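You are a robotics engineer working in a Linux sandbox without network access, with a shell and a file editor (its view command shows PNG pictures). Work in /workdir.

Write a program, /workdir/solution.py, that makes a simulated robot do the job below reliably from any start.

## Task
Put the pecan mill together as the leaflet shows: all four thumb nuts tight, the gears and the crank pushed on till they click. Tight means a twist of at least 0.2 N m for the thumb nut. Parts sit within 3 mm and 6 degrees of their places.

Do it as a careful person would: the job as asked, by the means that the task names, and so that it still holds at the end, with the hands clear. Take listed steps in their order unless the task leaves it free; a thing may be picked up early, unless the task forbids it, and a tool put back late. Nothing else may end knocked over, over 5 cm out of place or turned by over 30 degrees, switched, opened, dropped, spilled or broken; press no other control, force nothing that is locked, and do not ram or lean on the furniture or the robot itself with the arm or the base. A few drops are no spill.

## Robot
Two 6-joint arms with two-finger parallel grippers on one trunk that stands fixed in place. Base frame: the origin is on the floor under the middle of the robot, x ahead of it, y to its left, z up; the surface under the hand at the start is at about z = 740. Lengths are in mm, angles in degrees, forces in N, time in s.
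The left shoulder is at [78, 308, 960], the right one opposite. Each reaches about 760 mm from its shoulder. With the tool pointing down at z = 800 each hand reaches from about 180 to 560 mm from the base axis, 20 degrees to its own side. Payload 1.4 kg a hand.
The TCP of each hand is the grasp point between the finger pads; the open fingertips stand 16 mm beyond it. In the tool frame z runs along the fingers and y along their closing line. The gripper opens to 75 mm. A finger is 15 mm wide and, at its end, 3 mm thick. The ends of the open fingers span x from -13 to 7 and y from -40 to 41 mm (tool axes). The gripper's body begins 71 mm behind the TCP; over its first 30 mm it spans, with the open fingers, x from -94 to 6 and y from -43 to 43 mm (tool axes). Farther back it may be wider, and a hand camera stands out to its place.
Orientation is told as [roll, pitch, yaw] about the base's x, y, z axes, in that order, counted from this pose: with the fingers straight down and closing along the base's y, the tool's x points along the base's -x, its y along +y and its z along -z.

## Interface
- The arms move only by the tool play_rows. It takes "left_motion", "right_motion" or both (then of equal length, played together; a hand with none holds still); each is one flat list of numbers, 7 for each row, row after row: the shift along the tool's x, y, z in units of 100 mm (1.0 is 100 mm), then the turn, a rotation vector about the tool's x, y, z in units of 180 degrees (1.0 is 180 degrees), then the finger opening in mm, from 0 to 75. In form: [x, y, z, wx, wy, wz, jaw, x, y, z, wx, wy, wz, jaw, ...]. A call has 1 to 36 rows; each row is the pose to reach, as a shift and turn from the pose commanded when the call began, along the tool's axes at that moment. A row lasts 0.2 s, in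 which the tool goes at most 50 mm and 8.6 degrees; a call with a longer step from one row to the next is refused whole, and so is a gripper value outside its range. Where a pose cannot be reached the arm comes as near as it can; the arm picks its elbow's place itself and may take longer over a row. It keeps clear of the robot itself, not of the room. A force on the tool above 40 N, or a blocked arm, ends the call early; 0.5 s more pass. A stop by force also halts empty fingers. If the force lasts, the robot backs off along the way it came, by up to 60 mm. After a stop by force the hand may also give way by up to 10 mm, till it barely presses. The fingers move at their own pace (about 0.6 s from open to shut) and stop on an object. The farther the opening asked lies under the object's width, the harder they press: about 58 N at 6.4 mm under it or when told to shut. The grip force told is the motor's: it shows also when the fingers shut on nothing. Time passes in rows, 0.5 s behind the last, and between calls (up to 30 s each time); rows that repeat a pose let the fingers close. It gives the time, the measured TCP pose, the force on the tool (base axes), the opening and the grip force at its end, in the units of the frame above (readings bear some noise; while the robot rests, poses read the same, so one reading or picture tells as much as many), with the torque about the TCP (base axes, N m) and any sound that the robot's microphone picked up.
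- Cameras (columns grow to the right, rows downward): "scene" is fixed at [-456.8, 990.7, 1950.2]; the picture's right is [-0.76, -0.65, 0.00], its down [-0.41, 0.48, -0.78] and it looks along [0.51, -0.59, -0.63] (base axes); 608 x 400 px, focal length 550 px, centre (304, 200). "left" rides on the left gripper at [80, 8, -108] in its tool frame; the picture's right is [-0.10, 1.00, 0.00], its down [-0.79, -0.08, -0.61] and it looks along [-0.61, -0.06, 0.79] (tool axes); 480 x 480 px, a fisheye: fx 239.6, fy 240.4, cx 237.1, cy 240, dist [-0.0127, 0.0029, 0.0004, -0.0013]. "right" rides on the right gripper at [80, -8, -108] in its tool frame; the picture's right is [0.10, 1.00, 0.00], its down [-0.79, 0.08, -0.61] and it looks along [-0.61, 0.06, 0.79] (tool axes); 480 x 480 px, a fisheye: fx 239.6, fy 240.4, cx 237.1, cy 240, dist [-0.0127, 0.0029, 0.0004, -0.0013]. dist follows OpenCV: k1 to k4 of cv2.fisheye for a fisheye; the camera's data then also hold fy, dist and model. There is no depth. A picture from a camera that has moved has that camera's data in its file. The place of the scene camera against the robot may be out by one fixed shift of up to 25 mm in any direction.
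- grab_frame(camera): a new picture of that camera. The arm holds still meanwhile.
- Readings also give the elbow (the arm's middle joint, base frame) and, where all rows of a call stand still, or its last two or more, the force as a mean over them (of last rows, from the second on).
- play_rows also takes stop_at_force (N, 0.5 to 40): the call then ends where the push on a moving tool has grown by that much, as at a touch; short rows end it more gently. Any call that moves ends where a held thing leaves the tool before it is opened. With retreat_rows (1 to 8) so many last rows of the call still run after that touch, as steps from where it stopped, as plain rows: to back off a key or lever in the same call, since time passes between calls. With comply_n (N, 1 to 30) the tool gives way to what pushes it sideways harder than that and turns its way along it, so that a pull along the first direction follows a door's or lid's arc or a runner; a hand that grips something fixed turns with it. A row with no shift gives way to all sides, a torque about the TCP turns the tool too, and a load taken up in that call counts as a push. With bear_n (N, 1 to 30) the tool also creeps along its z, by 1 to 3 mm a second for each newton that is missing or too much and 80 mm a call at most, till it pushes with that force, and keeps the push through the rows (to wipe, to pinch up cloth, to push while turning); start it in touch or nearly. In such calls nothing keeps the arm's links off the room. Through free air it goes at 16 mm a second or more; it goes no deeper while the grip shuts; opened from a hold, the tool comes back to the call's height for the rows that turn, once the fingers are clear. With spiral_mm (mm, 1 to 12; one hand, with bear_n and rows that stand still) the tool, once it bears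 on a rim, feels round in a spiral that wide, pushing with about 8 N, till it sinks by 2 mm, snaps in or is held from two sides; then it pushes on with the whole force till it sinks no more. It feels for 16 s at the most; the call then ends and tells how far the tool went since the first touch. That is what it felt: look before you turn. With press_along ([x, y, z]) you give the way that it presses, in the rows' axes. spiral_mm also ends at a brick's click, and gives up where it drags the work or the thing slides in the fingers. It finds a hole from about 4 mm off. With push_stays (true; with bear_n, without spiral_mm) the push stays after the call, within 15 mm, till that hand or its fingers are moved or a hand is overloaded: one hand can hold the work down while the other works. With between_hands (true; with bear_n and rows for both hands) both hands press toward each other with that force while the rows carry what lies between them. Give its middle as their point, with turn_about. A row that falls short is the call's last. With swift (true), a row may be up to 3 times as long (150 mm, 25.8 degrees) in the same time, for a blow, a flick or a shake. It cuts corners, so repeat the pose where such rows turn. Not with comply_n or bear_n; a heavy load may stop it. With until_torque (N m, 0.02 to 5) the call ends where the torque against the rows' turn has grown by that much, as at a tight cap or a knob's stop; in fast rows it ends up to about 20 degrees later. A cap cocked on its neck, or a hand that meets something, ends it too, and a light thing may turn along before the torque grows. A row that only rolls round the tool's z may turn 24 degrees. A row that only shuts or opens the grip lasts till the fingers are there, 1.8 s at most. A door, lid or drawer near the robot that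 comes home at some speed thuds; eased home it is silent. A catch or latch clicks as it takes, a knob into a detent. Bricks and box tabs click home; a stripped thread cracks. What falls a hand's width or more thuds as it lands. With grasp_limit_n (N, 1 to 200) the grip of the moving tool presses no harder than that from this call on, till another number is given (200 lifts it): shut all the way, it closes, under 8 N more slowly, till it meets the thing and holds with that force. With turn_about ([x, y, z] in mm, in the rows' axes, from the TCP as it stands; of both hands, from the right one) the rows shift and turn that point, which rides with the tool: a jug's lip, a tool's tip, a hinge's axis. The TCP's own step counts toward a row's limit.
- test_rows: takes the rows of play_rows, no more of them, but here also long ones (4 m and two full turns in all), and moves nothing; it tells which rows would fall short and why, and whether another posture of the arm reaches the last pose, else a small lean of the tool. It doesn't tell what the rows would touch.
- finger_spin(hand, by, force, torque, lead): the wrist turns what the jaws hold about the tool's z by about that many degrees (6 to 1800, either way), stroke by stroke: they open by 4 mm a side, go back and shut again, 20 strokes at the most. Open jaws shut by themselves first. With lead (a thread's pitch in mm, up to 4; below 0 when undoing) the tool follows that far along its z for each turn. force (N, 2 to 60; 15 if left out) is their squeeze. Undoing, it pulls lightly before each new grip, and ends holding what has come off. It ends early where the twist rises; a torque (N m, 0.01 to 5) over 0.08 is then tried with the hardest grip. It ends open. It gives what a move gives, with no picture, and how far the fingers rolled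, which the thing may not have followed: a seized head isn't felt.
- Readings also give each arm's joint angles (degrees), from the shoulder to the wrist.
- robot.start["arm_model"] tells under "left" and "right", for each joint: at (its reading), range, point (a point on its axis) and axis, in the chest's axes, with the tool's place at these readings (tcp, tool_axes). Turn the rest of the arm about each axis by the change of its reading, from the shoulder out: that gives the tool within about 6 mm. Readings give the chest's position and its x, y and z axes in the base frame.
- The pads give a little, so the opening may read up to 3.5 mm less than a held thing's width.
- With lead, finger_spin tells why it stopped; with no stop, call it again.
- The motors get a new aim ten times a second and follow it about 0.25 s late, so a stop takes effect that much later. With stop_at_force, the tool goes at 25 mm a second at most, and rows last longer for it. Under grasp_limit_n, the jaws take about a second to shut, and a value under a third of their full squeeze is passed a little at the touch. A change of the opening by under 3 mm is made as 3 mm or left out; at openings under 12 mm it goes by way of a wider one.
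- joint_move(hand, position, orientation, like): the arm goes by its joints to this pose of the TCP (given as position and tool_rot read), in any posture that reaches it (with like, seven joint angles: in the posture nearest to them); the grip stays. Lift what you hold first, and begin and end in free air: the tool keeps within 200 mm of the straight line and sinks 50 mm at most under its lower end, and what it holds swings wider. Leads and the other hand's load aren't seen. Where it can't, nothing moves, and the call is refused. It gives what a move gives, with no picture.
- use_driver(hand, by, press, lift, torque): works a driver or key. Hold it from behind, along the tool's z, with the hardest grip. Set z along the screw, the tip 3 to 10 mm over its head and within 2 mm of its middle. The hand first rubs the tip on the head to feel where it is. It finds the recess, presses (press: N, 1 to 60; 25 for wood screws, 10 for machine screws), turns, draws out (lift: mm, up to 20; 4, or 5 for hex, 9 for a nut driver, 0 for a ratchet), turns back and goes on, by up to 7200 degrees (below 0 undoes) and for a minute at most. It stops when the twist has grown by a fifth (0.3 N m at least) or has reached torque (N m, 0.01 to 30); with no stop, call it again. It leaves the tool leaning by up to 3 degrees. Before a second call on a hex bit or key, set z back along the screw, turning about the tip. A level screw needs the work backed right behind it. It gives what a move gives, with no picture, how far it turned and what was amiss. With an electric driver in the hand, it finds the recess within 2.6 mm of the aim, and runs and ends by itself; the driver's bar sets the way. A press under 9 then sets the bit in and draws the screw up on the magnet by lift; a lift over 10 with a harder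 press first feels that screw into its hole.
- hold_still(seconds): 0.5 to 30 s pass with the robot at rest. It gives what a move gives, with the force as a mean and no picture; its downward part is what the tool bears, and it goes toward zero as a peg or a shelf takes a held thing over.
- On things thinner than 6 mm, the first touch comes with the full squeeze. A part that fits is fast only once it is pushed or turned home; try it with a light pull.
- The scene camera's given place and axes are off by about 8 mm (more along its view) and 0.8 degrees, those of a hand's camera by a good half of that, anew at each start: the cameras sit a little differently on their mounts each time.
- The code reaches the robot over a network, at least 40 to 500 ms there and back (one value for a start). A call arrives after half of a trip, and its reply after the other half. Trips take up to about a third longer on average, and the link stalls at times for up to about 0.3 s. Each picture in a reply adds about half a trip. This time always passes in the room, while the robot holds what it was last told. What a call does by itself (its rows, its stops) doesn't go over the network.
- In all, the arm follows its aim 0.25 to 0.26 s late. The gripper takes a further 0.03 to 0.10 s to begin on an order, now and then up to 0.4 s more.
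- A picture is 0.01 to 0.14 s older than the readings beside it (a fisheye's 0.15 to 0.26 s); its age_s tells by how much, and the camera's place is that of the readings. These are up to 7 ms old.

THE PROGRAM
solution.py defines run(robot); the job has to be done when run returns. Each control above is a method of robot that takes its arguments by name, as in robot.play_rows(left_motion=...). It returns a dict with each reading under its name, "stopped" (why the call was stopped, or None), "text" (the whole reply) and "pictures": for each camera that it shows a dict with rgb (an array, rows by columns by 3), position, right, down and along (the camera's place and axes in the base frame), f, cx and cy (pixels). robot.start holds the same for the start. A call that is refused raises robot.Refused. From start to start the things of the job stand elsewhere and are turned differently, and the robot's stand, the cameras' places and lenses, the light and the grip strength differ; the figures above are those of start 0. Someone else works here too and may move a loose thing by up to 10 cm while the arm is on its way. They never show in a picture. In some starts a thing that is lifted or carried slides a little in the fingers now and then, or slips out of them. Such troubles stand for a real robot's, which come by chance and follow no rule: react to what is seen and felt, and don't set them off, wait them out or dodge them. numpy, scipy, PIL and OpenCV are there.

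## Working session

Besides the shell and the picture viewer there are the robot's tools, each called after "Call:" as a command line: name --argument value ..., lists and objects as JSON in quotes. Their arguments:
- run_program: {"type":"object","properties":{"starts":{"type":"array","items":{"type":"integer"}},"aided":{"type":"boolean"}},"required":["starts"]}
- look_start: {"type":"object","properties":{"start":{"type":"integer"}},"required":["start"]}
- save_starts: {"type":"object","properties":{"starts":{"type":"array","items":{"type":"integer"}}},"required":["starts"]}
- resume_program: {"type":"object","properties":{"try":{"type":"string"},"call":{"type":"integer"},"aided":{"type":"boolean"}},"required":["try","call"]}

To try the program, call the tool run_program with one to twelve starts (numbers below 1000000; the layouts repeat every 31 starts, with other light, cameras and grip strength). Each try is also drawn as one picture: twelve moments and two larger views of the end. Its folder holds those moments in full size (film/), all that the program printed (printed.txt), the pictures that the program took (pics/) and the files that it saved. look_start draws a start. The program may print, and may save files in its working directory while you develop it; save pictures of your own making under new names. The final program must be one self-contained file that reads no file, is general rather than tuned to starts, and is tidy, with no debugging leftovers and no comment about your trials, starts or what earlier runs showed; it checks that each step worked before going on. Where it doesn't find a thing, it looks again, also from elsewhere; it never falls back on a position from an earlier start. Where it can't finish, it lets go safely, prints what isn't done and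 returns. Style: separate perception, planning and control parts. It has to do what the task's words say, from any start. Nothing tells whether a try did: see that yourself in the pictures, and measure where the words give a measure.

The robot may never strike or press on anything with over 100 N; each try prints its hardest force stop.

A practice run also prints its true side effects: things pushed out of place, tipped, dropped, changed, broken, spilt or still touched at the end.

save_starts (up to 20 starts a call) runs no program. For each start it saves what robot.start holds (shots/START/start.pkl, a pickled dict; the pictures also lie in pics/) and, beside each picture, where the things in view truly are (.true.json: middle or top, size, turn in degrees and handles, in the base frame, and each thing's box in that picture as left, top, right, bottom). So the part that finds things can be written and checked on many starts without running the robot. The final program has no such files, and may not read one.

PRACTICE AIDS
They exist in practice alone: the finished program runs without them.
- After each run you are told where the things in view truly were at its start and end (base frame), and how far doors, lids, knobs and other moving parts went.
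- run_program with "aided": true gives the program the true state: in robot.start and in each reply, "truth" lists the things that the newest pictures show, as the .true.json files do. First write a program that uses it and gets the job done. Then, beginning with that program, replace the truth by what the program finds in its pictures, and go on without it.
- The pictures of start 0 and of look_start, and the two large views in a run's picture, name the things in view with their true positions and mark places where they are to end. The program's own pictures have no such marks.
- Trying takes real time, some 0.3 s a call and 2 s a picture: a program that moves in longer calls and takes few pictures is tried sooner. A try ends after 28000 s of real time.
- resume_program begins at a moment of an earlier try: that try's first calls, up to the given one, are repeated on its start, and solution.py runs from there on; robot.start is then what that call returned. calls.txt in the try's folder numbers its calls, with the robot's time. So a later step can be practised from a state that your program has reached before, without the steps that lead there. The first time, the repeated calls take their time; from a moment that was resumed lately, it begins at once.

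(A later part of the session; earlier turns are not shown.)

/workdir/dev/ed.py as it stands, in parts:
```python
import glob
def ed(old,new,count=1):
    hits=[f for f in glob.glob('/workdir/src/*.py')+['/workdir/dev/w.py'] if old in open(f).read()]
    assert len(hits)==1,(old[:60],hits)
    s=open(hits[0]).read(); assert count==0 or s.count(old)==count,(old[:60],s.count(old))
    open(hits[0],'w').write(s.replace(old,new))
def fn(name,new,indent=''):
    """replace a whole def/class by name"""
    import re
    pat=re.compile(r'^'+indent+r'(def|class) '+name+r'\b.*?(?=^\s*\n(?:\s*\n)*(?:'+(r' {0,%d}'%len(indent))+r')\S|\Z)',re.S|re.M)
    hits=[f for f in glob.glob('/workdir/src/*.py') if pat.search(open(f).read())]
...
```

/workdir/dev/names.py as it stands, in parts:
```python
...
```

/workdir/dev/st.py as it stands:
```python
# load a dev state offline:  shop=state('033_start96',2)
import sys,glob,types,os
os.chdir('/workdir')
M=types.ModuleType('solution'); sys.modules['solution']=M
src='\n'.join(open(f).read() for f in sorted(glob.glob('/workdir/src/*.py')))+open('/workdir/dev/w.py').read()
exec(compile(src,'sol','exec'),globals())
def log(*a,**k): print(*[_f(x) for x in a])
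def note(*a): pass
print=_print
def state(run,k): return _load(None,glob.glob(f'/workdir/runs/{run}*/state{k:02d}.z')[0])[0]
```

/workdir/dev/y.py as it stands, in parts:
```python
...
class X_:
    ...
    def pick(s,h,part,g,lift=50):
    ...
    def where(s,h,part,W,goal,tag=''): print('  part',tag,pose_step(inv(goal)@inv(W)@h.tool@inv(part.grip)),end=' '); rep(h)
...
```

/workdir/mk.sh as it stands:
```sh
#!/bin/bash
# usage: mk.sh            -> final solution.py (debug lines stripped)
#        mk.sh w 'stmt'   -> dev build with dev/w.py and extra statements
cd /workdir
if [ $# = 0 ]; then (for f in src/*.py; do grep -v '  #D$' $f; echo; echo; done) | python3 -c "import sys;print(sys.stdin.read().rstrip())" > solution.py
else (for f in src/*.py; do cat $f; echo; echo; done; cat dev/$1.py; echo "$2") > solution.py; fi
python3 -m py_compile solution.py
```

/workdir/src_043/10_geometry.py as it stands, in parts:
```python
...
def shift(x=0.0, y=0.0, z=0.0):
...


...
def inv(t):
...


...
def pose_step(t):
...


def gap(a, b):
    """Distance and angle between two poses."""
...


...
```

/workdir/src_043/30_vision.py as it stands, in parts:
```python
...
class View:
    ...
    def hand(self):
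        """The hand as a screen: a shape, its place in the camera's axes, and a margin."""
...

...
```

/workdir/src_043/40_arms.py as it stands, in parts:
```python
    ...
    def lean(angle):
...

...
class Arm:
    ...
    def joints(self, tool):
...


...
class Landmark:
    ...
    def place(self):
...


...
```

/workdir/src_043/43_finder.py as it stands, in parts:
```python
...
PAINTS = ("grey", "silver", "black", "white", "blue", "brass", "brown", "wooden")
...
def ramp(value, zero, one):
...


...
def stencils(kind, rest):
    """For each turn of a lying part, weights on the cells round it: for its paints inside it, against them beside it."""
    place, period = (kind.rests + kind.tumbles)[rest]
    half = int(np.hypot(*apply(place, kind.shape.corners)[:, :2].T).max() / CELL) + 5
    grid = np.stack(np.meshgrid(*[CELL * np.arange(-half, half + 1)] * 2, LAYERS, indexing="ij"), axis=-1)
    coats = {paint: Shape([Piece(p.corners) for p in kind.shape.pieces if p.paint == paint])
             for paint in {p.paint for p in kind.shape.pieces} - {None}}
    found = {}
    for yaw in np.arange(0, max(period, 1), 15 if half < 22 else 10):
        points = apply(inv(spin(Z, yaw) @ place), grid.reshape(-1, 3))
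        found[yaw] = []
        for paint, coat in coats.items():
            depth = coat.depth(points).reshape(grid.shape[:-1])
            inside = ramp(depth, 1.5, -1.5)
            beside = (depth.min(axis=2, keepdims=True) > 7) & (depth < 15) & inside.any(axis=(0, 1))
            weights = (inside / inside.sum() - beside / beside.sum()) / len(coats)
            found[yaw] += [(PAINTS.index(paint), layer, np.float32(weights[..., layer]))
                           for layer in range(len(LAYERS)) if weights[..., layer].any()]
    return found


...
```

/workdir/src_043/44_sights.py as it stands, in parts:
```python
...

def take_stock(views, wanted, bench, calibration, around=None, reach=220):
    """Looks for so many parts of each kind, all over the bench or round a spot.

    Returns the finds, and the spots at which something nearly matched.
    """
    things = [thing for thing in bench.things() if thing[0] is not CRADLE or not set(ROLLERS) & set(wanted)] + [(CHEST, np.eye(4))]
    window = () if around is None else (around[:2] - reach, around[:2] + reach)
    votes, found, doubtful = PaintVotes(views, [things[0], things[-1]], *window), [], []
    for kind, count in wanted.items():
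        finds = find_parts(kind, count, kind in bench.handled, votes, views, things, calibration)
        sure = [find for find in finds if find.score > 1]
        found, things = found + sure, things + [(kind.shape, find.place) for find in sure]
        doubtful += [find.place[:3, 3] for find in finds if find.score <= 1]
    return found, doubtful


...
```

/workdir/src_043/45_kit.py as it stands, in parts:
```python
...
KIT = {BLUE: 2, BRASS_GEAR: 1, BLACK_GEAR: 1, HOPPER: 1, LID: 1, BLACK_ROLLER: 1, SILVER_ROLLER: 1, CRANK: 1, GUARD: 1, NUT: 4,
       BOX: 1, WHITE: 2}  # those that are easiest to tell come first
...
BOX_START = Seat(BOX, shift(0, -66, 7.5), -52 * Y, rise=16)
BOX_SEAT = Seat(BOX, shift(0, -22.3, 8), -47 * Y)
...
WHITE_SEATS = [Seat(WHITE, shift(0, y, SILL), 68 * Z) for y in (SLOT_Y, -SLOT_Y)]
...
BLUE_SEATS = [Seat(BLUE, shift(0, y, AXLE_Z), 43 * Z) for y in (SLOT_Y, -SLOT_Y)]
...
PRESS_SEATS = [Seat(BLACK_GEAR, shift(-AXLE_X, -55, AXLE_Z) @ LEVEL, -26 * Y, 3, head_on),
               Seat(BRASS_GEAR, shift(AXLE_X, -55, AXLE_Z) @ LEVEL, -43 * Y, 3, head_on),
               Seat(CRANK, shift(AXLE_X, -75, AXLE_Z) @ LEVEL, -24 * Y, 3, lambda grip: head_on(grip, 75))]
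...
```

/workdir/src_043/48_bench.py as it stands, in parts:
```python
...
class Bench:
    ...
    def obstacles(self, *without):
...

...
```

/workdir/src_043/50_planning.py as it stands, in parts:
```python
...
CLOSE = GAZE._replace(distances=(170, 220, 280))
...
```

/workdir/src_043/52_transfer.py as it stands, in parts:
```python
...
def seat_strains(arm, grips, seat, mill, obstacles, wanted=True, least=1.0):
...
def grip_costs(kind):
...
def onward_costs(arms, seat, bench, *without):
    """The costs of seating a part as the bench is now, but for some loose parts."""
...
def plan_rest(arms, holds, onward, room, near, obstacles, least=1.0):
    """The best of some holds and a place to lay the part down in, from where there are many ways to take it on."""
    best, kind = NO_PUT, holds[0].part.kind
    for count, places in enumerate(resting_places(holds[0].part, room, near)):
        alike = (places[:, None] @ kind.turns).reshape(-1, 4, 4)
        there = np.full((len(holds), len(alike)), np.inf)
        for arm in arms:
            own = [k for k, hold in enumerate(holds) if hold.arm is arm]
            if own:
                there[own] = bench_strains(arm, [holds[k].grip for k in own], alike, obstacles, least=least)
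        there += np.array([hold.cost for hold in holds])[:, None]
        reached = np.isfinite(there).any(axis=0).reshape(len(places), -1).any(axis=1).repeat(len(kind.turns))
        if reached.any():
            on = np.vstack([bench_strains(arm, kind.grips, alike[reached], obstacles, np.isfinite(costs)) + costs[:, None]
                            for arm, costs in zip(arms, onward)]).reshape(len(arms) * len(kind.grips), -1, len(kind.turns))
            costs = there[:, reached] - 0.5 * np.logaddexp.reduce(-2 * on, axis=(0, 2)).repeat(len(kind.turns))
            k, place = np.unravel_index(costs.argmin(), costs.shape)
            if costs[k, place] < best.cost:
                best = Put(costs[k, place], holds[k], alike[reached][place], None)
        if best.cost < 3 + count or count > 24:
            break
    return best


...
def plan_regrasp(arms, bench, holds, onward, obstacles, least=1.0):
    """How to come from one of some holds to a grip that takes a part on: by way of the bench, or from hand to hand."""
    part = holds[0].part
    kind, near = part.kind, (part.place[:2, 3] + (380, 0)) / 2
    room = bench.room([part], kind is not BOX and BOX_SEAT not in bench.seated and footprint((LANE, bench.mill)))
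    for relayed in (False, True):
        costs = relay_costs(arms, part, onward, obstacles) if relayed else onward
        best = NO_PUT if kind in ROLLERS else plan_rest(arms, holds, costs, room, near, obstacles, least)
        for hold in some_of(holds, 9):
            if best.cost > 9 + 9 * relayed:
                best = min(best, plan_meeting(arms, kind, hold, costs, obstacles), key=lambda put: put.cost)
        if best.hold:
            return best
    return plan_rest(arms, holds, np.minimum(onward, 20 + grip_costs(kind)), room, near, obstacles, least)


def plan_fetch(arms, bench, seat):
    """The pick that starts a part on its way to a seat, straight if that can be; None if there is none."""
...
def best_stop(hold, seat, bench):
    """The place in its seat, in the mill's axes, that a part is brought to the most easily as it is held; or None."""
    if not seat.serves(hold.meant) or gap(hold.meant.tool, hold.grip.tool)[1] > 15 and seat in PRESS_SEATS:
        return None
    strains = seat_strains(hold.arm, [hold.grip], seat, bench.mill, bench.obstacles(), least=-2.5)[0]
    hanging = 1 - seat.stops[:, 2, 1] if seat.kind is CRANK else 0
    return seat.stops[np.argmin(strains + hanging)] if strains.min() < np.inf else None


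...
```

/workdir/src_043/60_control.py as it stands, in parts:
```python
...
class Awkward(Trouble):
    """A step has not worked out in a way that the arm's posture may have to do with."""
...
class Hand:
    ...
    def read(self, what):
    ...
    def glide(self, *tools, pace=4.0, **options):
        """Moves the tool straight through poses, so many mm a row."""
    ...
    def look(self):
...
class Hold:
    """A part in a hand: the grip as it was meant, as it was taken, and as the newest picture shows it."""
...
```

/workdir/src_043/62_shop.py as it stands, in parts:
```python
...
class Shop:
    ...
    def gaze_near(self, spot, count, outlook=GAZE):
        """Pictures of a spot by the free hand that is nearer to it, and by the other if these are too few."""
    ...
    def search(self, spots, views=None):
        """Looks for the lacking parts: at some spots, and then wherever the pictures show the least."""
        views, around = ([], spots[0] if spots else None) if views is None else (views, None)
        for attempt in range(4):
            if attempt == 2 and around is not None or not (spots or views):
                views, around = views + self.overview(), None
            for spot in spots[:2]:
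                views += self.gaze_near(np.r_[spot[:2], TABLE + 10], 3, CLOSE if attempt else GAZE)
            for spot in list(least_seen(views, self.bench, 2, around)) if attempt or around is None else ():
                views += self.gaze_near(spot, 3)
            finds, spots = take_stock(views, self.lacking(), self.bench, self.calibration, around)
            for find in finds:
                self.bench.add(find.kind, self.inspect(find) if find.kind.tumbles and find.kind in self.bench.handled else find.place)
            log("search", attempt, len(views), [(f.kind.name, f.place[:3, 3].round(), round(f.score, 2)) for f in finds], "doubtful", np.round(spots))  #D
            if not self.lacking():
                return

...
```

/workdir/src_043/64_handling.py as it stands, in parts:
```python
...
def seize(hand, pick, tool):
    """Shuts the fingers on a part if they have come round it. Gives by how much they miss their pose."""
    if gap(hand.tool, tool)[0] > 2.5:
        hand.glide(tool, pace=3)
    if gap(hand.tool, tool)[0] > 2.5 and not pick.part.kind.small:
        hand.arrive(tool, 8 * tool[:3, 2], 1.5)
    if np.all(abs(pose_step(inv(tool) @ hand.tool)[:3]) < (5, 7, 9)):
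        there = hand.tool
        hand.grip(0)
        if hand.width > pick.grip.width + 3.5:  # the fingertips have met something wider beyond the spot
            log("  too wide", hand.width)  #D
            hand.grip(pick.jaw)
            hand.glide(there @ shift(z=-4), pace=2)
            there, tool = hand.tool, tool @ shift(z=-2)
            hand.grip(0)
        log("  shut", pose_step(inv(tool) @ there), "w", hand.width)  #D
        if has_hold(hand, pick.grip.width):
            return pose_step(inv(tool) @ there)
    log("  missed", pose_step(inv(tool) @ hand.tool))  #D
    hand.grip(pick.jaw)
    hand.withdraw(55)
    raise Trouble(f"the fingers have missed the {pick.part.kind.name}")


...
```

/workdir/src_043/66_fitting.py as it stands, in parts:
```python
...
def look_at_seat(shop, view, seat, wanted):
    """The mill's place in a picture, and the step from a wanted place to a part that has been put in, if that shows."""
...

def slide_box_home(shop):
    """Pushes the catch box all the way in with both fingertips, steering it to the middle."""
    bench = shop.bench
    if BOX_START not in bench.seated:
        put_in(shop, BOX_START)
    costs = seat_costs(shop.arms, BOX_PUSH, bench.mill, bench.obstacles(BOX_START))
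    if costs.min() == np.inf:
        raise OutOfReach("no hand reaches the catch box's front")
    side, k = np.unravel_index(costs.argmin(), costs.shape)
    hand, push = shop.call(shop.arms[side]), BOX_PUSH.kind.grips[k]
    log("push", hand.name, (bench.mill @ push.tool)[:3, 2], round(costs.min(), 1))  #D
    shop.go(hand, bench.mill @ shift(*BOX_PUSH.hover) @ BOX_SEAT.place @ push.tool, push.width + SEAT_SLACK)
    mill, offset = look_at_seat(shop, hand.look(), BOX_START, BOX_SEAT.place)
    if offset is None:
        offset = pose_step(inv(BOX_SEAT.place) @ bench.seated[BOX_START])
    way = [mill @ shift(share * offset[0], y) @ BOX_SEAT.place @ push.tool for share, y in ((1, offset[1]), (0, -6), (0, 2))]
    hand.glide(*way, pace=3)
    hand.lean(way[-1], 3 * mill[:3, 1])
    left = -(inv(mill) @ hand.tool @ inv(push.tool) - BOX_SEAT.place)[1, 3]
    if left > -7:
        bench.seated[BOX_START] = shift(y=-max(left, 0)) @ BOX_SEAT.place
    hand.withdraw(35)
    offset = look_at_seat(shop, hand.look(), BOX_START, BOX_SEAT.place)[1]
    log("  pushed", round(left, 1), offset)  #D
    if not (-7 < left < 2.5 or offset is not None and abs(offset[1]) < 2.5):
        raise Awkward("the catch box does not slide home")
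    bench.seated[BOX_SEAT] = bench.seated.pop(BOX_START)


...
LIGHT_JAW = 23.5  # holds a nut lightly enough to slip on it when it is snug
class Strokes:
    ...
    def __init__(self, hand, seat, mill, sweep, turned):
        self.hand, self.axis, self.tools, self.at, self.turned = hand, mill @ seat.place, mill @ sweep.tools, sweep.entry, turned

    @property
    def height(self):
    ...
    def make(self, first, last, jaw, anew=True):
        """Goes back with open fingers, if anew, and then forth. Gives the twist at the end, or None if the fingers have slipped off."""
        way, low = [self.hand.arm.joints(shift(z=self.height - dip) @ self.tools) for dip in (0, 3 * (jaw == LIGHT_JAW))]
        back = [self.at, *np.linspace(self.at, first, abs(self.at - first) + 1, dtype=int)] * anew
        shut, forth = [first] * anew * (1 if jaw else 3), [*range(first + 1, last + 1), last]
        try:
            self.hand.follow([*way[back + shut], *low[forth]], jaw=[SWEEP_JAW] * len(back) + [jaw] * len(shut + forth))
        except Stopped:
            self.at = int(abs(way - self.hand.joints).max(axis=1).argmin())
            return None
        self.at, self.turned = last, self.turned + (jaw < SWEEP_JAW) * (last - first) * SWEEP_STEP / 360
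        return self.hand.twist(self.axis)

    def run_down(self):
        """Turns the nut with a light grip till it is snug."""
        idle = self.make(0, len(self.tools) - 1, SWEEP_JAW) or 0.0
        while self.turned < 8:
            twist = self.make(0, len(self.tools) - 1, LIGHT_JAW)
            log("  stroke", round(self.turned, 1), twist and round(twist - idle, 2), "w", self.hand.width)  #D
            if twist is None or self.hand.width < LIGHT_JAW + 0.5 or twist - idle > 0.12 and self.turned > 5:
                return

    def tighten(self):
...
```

```bash
cd /workdir; cat > /tmp/e.py <<'E'
exec(open('/workdir/dev/ed.py').read())
ed('''        found[yaw] = []
        for paint, coat in coats.items():
            depth = coat.depth(points).reshape(grid.shape[:-1])
            inside = ramp(depth, 1.5, -1.5)
            beside = (depth.min(axis=2, keepdims=True) > 7) & (depth < 15) & inside.any(axis=(0, 1))
            weights = (inside / inside.sum() - beside / beside.sum()) / len(coats)
''','''        depths = {paint: coat.depth(points).reshape(grid.shape[:-1]) for paint, coat in coats.items()}
        depths, found[yaw] = {paint: depth for paint, depth in depths.items() if depth.min() < 1}, []
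        for paint, depth in depths.items():
            inside = ramp(depth, 1.5, -1.5)
            beside = (depth.min(axis=2, keepdims=True) > 7) & (depth < 15) & inside.any(axis=(0, 1))
            weights = (inside / inside.sum() - beside / beside.sum()) / len(depths)
''')
ed('''    strains = seat_strains(hold.arm, [hold.grip], seat, bench.mill, bench.obstacles(), least=-2.5)[0]
''','''    strains = sum(seat_strains(hold.arm, [grip], seat, bench.mill, bench.obstacles(), least=least)[0] / 2
                  for grip, least in ((hold.meant, -0.3), (hold.grip, -2.5)))
''')
ed('''        if best.cost < 3 + count or count > 24:
''','''        if best.cost < 3 + count or count > (24 if best.hold else 70):
''')
ed('''    return plan_rest(arms, holds, np.minimum(onward, 20 + grip_costs(kind)), room, near, obstacles, least)
''','''    later = np.where(np.isfinite(onward).any(axis=1, keepdims=True), 16, 26) + grip_costs(kind)
    return plan_rest(arms, holds, np.minimum(onward, later), room, near, obstacles, least)
''')
ed('''        there = hand.tool
        hand.grip(0)
        if hand.width > pick.grip.width + 3.5:  # the fingertips have met something wider beyond the spot
            log("  too wide", hand.width)  #D
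            hand.grip(pick.jaw)
            hand.glide(there @ shift(z=-4), pace=2)
            there, tool = hand.tool, tool @ shift(z=-2)
            hand.grip(0)
''','''        there = hand.tool
        hand.grip(0)
        for _ in range(2):
            if hand.width > pick.grip.width + 3.5:  # the fingertips have met something wider beyond the spot
                log("  too wide", hand.width, pose_step(inv(tool) @ there))  #D
                hand.grip(pick.jaw)
                hand.glide(there @ shift(z=-4), pace=2)
                there, tool = hand.tool, tool @ shift(z=-2)
                hand.grip(0)
''')
ed('''def take_stock(views, wanted, bench, calibration, around=None, reach=220):
    """Looks for so many parts of each kind, all over the bench or round a spot.

    Returns the finds, and the spots at which something nearly matched.
    """
''','''def take_stock(views, wanted, bench, calibration, around=None, reach=220, mark=1.0):
    """Looks for so many parts of each kind, all over the bench or round a spot, on which a poorer match than the mark will do.

    Returns the finds, and the spots at which something nearly matched.
    """
    def passes(find):
        if sum(gap(tool, find.place)[0] < 70 for tool in bench.tried[find.kind]) > 4:
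            return find.score > 1
        return find.score > (0.85 if around is not None and np.linalg.norm(find.place[:2, 3] - around[:2]) < 12 else mark)

''')
ed('''        sure = [find for find in finds if find.score > 1]
''','''        sure = [find for find in finds if passes(find)]
''')
ed('''        doubtful += [find.place[:3, 3] for find in finds if find.score <= 1]
''','''        doubtful += [find.place[:3, 3] for find in finds if not passes(find)]
''')
ed('''        for attempt in range(4):
            if attempt == 2''','''        for attempt, mark in enumerate((1.0, 0.96, 0.91, 0.85)):
            if attempt == 2''')
ed('''self.bench, self.calibration, around)
''','''self.bench, self.calibration, around, mark=mark)
''')
ed('''    hand.lean(way[-1], 3 * mill[:3, 1])
''','''    hand.lean(way[-1], 4.5 * mill[:3, 1])
''')
ed('''    offset = look_at_seat(shop, hand.look(), BOX_START, BOX_SEAT.place)[1]
    log("  pushed", round(left, 1), offset)  #D
    if not (-7 < left < 2.5 or offset is not None and abs(offset[1]) < 2.5):
        raise Awkward("the catch box does not slide home")
''','''    log("  pushed", round(left, 1))  #D
    if not (-7 < left < 2.5 or box_shows_home(shop, [hand.look()])
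            or box_shows_home(shop, shop.gaze_near((mill @ BOX_SEAT.place)[:3, 3] - 45 * mill[:3, 1], 4, CLOSE))):
        raise Awkward("the catch box does not slide home")
''')
ed('''def slide_box_home(shop):
''','''def box_shows_home(shop, views):
    offsets = [look_at_seat(shop, view, BOX_START, BOX_SEAT.place)[1] for view in views]
    return abs(np.median([offset[1] for offset in offsets if offset is not None] or [np.inf])) < 2


def slide_box_home(shop):
''')
ed('''        self.hand, self.axis, self.tools, self.at, self.turned = hand, mill @ seat.place, mill @ sweep.tools, sweep.entry, turned
''','''        self.hand, self.axis, self.tools, self.at, self.turned = hand, mill @ seat.place, mill @ sweep.tools, sweep.entry, turned
        self.deeper = 0.0  # mm by which the fingers reach beyond their poses
''')
ed('''        way, low = [self.hand.arm.joints(shift(z=self.height - dip) @ self.tools) for dip in (0, 3 * (jaw == LIGHT_JAW))]
''','''        tools = shift(z=self.height) @ self.tools @ shift(z=self.deeper)
        way, low = [self.hand.arm.joints(shift(z=-dip) @ tools) for dip in (0, 3 * (jaw == LIGHT_JAW))]
''')
ed('''        """Turns the nut with a light grip till it is snug."""''','''        """Turns the nut with a light grip till it is snug. Fingers that catch only its rim reach deeper."""''')
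ed('''            if twist is None or self.hand.width < LIGHT_JAW + 0.5 or twist - idle > 0.12 and self.turned > 5:
                return
''','''            slipped = twist is None or self.hand.width < LIGHT_JAW + 0.5
            if slipped and self.turned < 5.5 and self.deeper < 6:
                self.deeper += 2
            elif slipped or twist - idle > 0.12 and self.turned > 5:
                return
''')
E
python3 /tmp/e.py; cat > /tmp/a.py <<'E'
exec(open('/workdir/dev/st.py').read())
import warnings; warnings.simplefilter('error')
for kind in KIT:
    for r in range(len(kind.rests+kind.tumbles)):
        s=stencils(kind,r); print(kind.name,r,min(len(v) for v in s.values()),all(np.isfinite(w).all() for v in s.values() for _,_,w in v), {PAINTS[p] for v in s.values() for p,_,_ in v})
E
python3 /tmp/a.py
```

```text
blue bearing 0 4 True {'blue'}
blue bearing 1 1 True {'blue'}
blue bearing 2 5 True {'blue'}
brass gear 0 2 True {'brass'}
brass gear 1 4 True {'brass'}
brass gear 2 4 True {'brass'}
brass gear 3 2 True {'brass'}
black gear 0 2 True {'black'}
black gear 1 4 True {'black'}
black gear 2 4 True {'black'}
black gear 3 2 True {'black'}
hopper 0 5 True {'grey'}
hopper 1 5 True {'grey'}
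hopper 2 5 True {'grey'}
hopper 3 5 True {'grey'}
hopper lid 0 3 True {'brown'}
hopper lid 1 4 True {'brown'}
black roller 0 5 True {'black', 'grey'}
black roller 1 6 True {'black', 'grey'}
silver roller 0 5 True {'silver', 'grey'}
silver roller 1 6 True {'silver', 'grey'}
crank 0 5 True {'brown', 'grey'}
crank 1 5 True {'brown', 'grey'}
crank 2 7 True {'brown', 'grey'}
finger guard 0 5 True {'white'}
finger guard 1 5 True {'white'}
thumb nut 0 2 True {'black'}
thumb nut 1 3 True {'black'}
thumb nut 2 3 True {'black'}
thumb nut 3 2 True {'black'}
catch box 0 8 True {'brass', 'wooden'}
catch box 1 7 True {'brass', 'wooden'}
catch box 2 7 True {'brass', 'wooden'}
catch box 3 5 True {'wooden'}
white bearing 0 3 True {'white'}
white bearing 1 1 True {'white'}
white bearing 2 5 True {'white'}
```

```bash
cd /workdir; sed -i 's/if slipped and self.turned < 5.5 and self.deeper < 6:/if slipped and self.turned < 5.9 and self.deeper < 6:/' src/66_fitting.py; cat dev/dry.py; cat > /tmp/a.py <<'E'
exec(open('/workdir/dev/st.py').read())
import time
shop=state('043_start147',20); b=shop.bench; arms=shop.arms
seat=PRESS_SEATS[1]
for k in range(4):
    t=time.time(); pick=plan_fetch(arms,b,seat); part=pick.part; print('take',pick.arm.side,round(pick.cost,1),part.place[:2,3],round(time.time()-t,1))
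    hold=Hold(pick.arm,part,pick.grip,np.zeros(6)); b.loose.remove(part)
    if best_stop(hold,seat,b) is not None: print('seats'); break
    put=plan_regrasp(arms,b,[hold],onward_costs(arms,seat,b),b.obstacles()+b.clutter,-1.0); print(put.cost,put.place[:2,3],put.taker,round(time.time()-t,1))
    part.place=put.place; b.loose.append(part)
for k,seat in ((4,WHITE_SEATS[0]),(5,WHITE_SEATS[1]),(8,BLUE_SEATS[0]),(9,BLUE_SEATS[1])):
    shop=state('043_start148',k); b=shop.bench; arms=shop.arms
    pick=plan_fetch(arms,b,seat); hold=Hold(pick.arm,pick.part,pick.grip,np.zeros(6)); b.loose.remove(pick.part)
    print(k,round(pick.cost,1),pick.grip.tool[:3,3],best_stop(hold,seat,b) is not None,seat_strains(hold.arm,[hold.grip],seat,b.mill,b.obstacles(),least=-2.5))
E
python3 /tmp/a.py
```

```text
# kinematic dry run of the real control flow with perfect perception:  dry.py [n...]
exec(open('/workdir/dev/st.py').read())
import pickle
K={k.name:k for k in KIT}; OUT=[]; RNG=np.random.default_rng(int(os.environ.get('SEED',0)))
def log(*a,trace=False):
    if a[0] in('take','lay','hand over','rake','shove','drag','put back','TROUBLE','insert','FAILED'): OUT.append(' '.join(_f(x) for x in a[:5 if a[0] in('shove','take') else 3 if a[0] in ('lay','rake') else 2]).replace('.0',''))
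    if a[0]=='  braces' and a[1]==0: OUT.append('NOBRACE')
def print(*a): pass
class L:
    heard=''; clicked=False
class FH(Hand):
    def __init__(s,name,arm): s.name,s.side,s.jaw,s.hold,s.arm=name,SIDES[name],OPEN,None,arm; s.aim=s.goal=s.j=PARK.copy(); s.trim=np.zeros(6); s.bumps=[]; s.lookouts=[]; s.adrift=False; s.w=OPEN; s.stop=6
    joints=property(lambda s:s.j); width=property(lambda s:s.w)
    def read(s,w): return np.zeros(3)
    def play(s,aims,jaw=None):
        s.j=s.aim=np.clip(s.goal,LIMITS[:,0],LIMITS[:,1])
        if jaw is not None: s.jaw=float(np.ravel(jaw)[-1]); s.w=s.jaw or s.stop
    def look(s): return types.SimpleNamespace(arm=s.arm)
def sight_part(view,kind,place,things,doubt): return place,1.3
_seize=seize
def seize(hand,pick,tool): hand.stop=pick.grip.width; m=_seize(hand,pick,tool); return m+np.r_[RNG.normal(0,1.2,3),0,RNG.normal(0,1),0]
def feel_down(shop,pick,tool,rel): return tool
def check_hold(hand,view): return False
def look_from_aside(*a): pass
def confirm(*a): pass
def look_at_seat(shop,view,seat,wanted): return shop.bench.mill,pose_step(inv(wanted)@shop.bench.seated[seat])
Shop.look_at_mill=lambda s,h,v,a=3,b=1: s.bench.mill@(flat_pose(*RNG.normal(0,2.5,2),RNG.normal(0,1.5)) if a==8 else shift(*RNG.normal(0,1.5,3)))
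Insertion.feel_in=lambda s:(s.move_to(0),True)[1]; Insertion.is_captive=lambda s:True
def press_against(shop,ins,brace):
    h=shop.other(ins.hand)
    if brace is not None: grasp_mill(shop,h,brace,BRACE_JAW); h.release(BRACE_JAW)
    shop.link.clicked=True
_put=put_in
def put_in(shop,seat): shop.link.clicked=False; _put(shop,seat)
Strokes.run_down=lambda s:setattr(s,'turned',6.5); Strokes.tighten=lambda s:True
_rake=plan_rake; PEND=[]
def plan_rake(arms,b,part):
    r=_rake(arms,b,part)
    if r: PEND.append((part.kind,shift(*.8*r.step)@part.place))
    return r
_pb=put_back
def put_back(shop,hand): PEND.append((hand.hold.kind,hand.hold.part.place)); _pb(shop,hand)
_rec=recover
def recover(shop,c):
    t=c[-1]
    if isinstance(t,PartAstray): PEND.append((t.part.kind,t.part.place))
    _rec(shop,c)
def _search(s,spots,views=None):
    while PEND:
        k,p=PEND.pop()
        if k in s.lacking(): s.bench.add(k,p)
Shop.search=_search
def true_seat(*a): return ''
def one(n):
    A,M,P,B=pickle.load(open(f'/workdir/data/full{n}.pkl','rb')); arms=[Arm(s,a[0]) for s,a in zip((1,-1),A)]
    for a,(mo,e) in zip(arms,A): a.errors=e
    b=Bench(M)
    for k,pl in P: b.add(K[k],pl)
    b.chart(B>.5); OUT.clear(); PEND.clear()
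    for k,c in b.lacking().items():
        OUT.append(f'LACK {k.name}')
    s=object.__new__(Shop); s.link=L(); s.hands=[FH(nm,a) for nm,a in zip(SIDES,arms)]; s.arms=arms; s.bench=b; s.chance=np.random.default_rng(0)
    s.calibration=types.SimpleNamespace(doubt=lambda v,p:0); t=time.process_time(); fails=0
    for name,step,*args in list(steps())[1:]:
        if step in(put_in,screw_down) and args[0] not in b.seated and args[0].kind in s.lacking() and not any(p.kind is args[0].kind for p in b.loose): b.seated[args[0]]=args[0].place; continue
        try: attempt(s,step,*args)
        except Trouble as e:
            log('FAILED',name); fails+=1; break
        except Exception: OUT.append('CRASH '+traceback.format_exc()[-400:]); fails+=1; break
    open(f'/workdir/data/dry{n}.txt','w').write('\n'.join(OUT)); c=lambda w:sum(o.startswith(w) for o in OUT)
    _print(n,'FAIL'*fails,f"take {c('take')} meet {c('hand over')} drag {c('drag')} rake {c('rake')} t{time.process_time()-t:.0f}",[o[8:60] if o[0]=='T' else o for o in OUT if o.startswith(('TROUBLE','FAILED','CRASH','NOBRACE','LACK'))][:6],flush=True)
if __name__=='__main__':
    import multiprocessing as mp
    with mp.Pool(int(os.environ.get('J',2))) as p: p.map(one,[int(a) for a in sys.argv[1:]] or range(62,93),1)
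take -1 1.1 [ 362.9 -257. ] 2.2
4.366104263072634 [280.  84.] None 2.6
take 1 3.6 [280.  84.] 0.0
seats
4 1.8 [-3.  0. 26.] False [[2.8 inf]]
5 1.7 [-3.  0. 26.] False [[2.3 inf]]
8 1.7 [-6.6  0.  32.9] True [[0.5 inf]]
9 7.1 [24.6  0.  31.7] False [[1.8 inf]]
```

```bash
cd /workdir; for n in $(seq 64 94); do echo -n "$n:$(grep -c ^take data/dry$n.txt) "; done; echo; OMP_NUM_THREADS=1 J=2 timeout 570 python3 dev/dry.py $(seq 64 94) 2>&1 | cut -c1-250
```

```text
64:20 65:23 66:22 67:22 68:25 69:22 70:20 71:25 72:20 73:23 74:24 75:17 76:22 77:21 78:21 79:18 80:20 81:21 82:20 83:19 84:20 85:21 86:21 87:19 88:24 89:21 90:24 91:21 92:20 93:20 94:25 
65  take 24 meet 4 drag 1 rake 0 t48 []
66  take 22 meet 2 drag 1 rake 0 t44 []
64  take 20 meet 0 drag 1 rake 3 t95 []
67  take 21 meet 0 drag 1 rake 0 t39 []
68  take 24 meet 2 drag 1 rake 0 t39 []
69  take 22 meet 3 drag 1 rake 0 t37 []
71  take 25 meet 4 drag 1 rake 0 t48 []
70  take 20 meet 4 drag 1 rake 0 t104 []
72  take 20 meet 3 drag 1 rake 0 t41 []
73  take 22 meet 2 drag 2 rake 0 t42 []
74  take 24 meet 2 drag 2 rake 0 t36 []
75  take 17 meet 4 drag 1 rake 0 t38 ['LACK thumb nut']
76  take 22 meet 1 drag 2 rake 0 t34 []
77  take 22 meet 3 drag 1 rake 1 t41 []
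78  take 21 meet 3 drag 1 rake 0 t55 []
79  take 19 meet 0 drag 2 rake 0 t37 []
80  take 21 meet 0 drag 1 rake 0 t32 []
81  take 22 meet 4 drag 1 rake 0 t42 []
82  take 20 meet 4 drag 1 rake 0 t33 []
83  take 18 meet 3 drag 1 rake 0 t31 []
85  take 20 meet 1 drag 1 rake 0 t31 []
84  take 21 meet 5 drag 1 rake 2 t68 ['LACK thumb nut']
86  take 21 meet 3 drag 1 rake 0 t34 []
87  take 19 meet 4 drag 1 rake 0 t35 []
```

```bash
cd /workdir; for r in runs/04[0-3]_*; do awk -v r=${r#runs/} '/ take /{t=$1; k=$3" "$4} /TROUBLE.*(left the tool|no longer in)/{n=split($0,a,"@"); s=a[n]; gsub(/>follow>play|put_in>/,"",s); printf "%s %d +%ds %s %s\n", r,$1,$1-t,k,s}' $r/log.txt; done; grep -c FAILED runs/04[0-3]_*/log.txt | grep -v ":0"
```

```text
040_start119 2889 +23s hopper lid insert>go>travel
040_start124 360 +27s white bearing fetch>regrasp>lay_down>glide
040_start126 267 +24s catch box fetch>take>glide
040_start127 3462 +154s brass gear press_home>park>go>travel
040_start128 857 +21s hopper [586.0 insert>go>travel
041_start131 2048 +18s blue bearing insert>go>travel
041_start131 2304 +32s blue bearing insert>go>travel
041_start131 2614 +57s blue bearing recover>put_back>glide
041_start132 3116 +34s brass gear insert>go>travel
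041_start133 2747 +232s black gear recover>put_back>go>travel
041_start134 968 +16s hopper [563.0 insert>go>travel
041_start137 4485 +52s black gear fetch>make_way>move_aside>set_aside>lay_down>go>travel
041_start139 636 +99s black gear fetch>search>overview>go>travel
041_start141 733 +20s blue bearing insert>go>travel
041_start141 1836 +38s thumb nut insert>go>travel
041_start141 4281 +142s brass gear recover>put_back>go>travel
041_start141 4391 +23s brass gear insert>go>travel
042_start139 351 +38s blue bearing stand_mill>move_aside>take>glide
043_start143 1544 +29s blue bearing insert>go>travel
043_start143 2136 +24s blue bearing fetch>regrasp>hand_over>go>travel
043_start143 3170 +43s thumb nut insert>go>travel
043_start144 1096 +19s blue bearing fetch>regrasp>lay_down>go>travel
043_start144 3310 +24s black gear fetch>regrasp>lay_down>go>travel
043_start145 2481 +25s crank [530.0 insert>go>travel
043_start145 2626 +31s finger guard insert>go>travel
043_start145 2791 +22s hopper lid insert>go>travel
043_start146 304 +20s catch box fetch>take>glide
043_start146 5117 +23s blue bearing insert>go>travel
043_start147 3040 +49s crank [256.0 recover>stand_mill>move_aside>take>glide
043_start147 4302 +32s crank [474.0 insert>go>travel
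043_start151 1838 +41s thumb nut insert>go>travel
043_start151 3136 +35s crank [325.0 fetch>take>glide
043_start151 3204 +33s crank [332.0 fetch>take>glide
runs/040_start122/log.txt:1
runs/040_start125/log.txt:1
runs/040_start126/log.txt:1
runs/040_start130/log.txt:1
runs/041_start132/log.txt:2
runs/041_start133/log.txt:1
runs/041_start134/log.txt:1
runs/041_start136/log.txt:1
runs/041_start139/log.txt:3
runs/041_start140/log.txt:3
runs/041_start141/log.txt:1
runs/043_start146/log.txt:2
```

```bash
cd /workdir; pkill -f dev/dry.py; rm -rf src_044; cp -r src src_044; ./mk.sh w 'DEV.limit=6000; DEV.patience=30' && python3 dev/names.py
```

```text
undefined set()
unused {None, 'persistent_load', '_', 'persistent_id', '_Shop', 'truth'}
```

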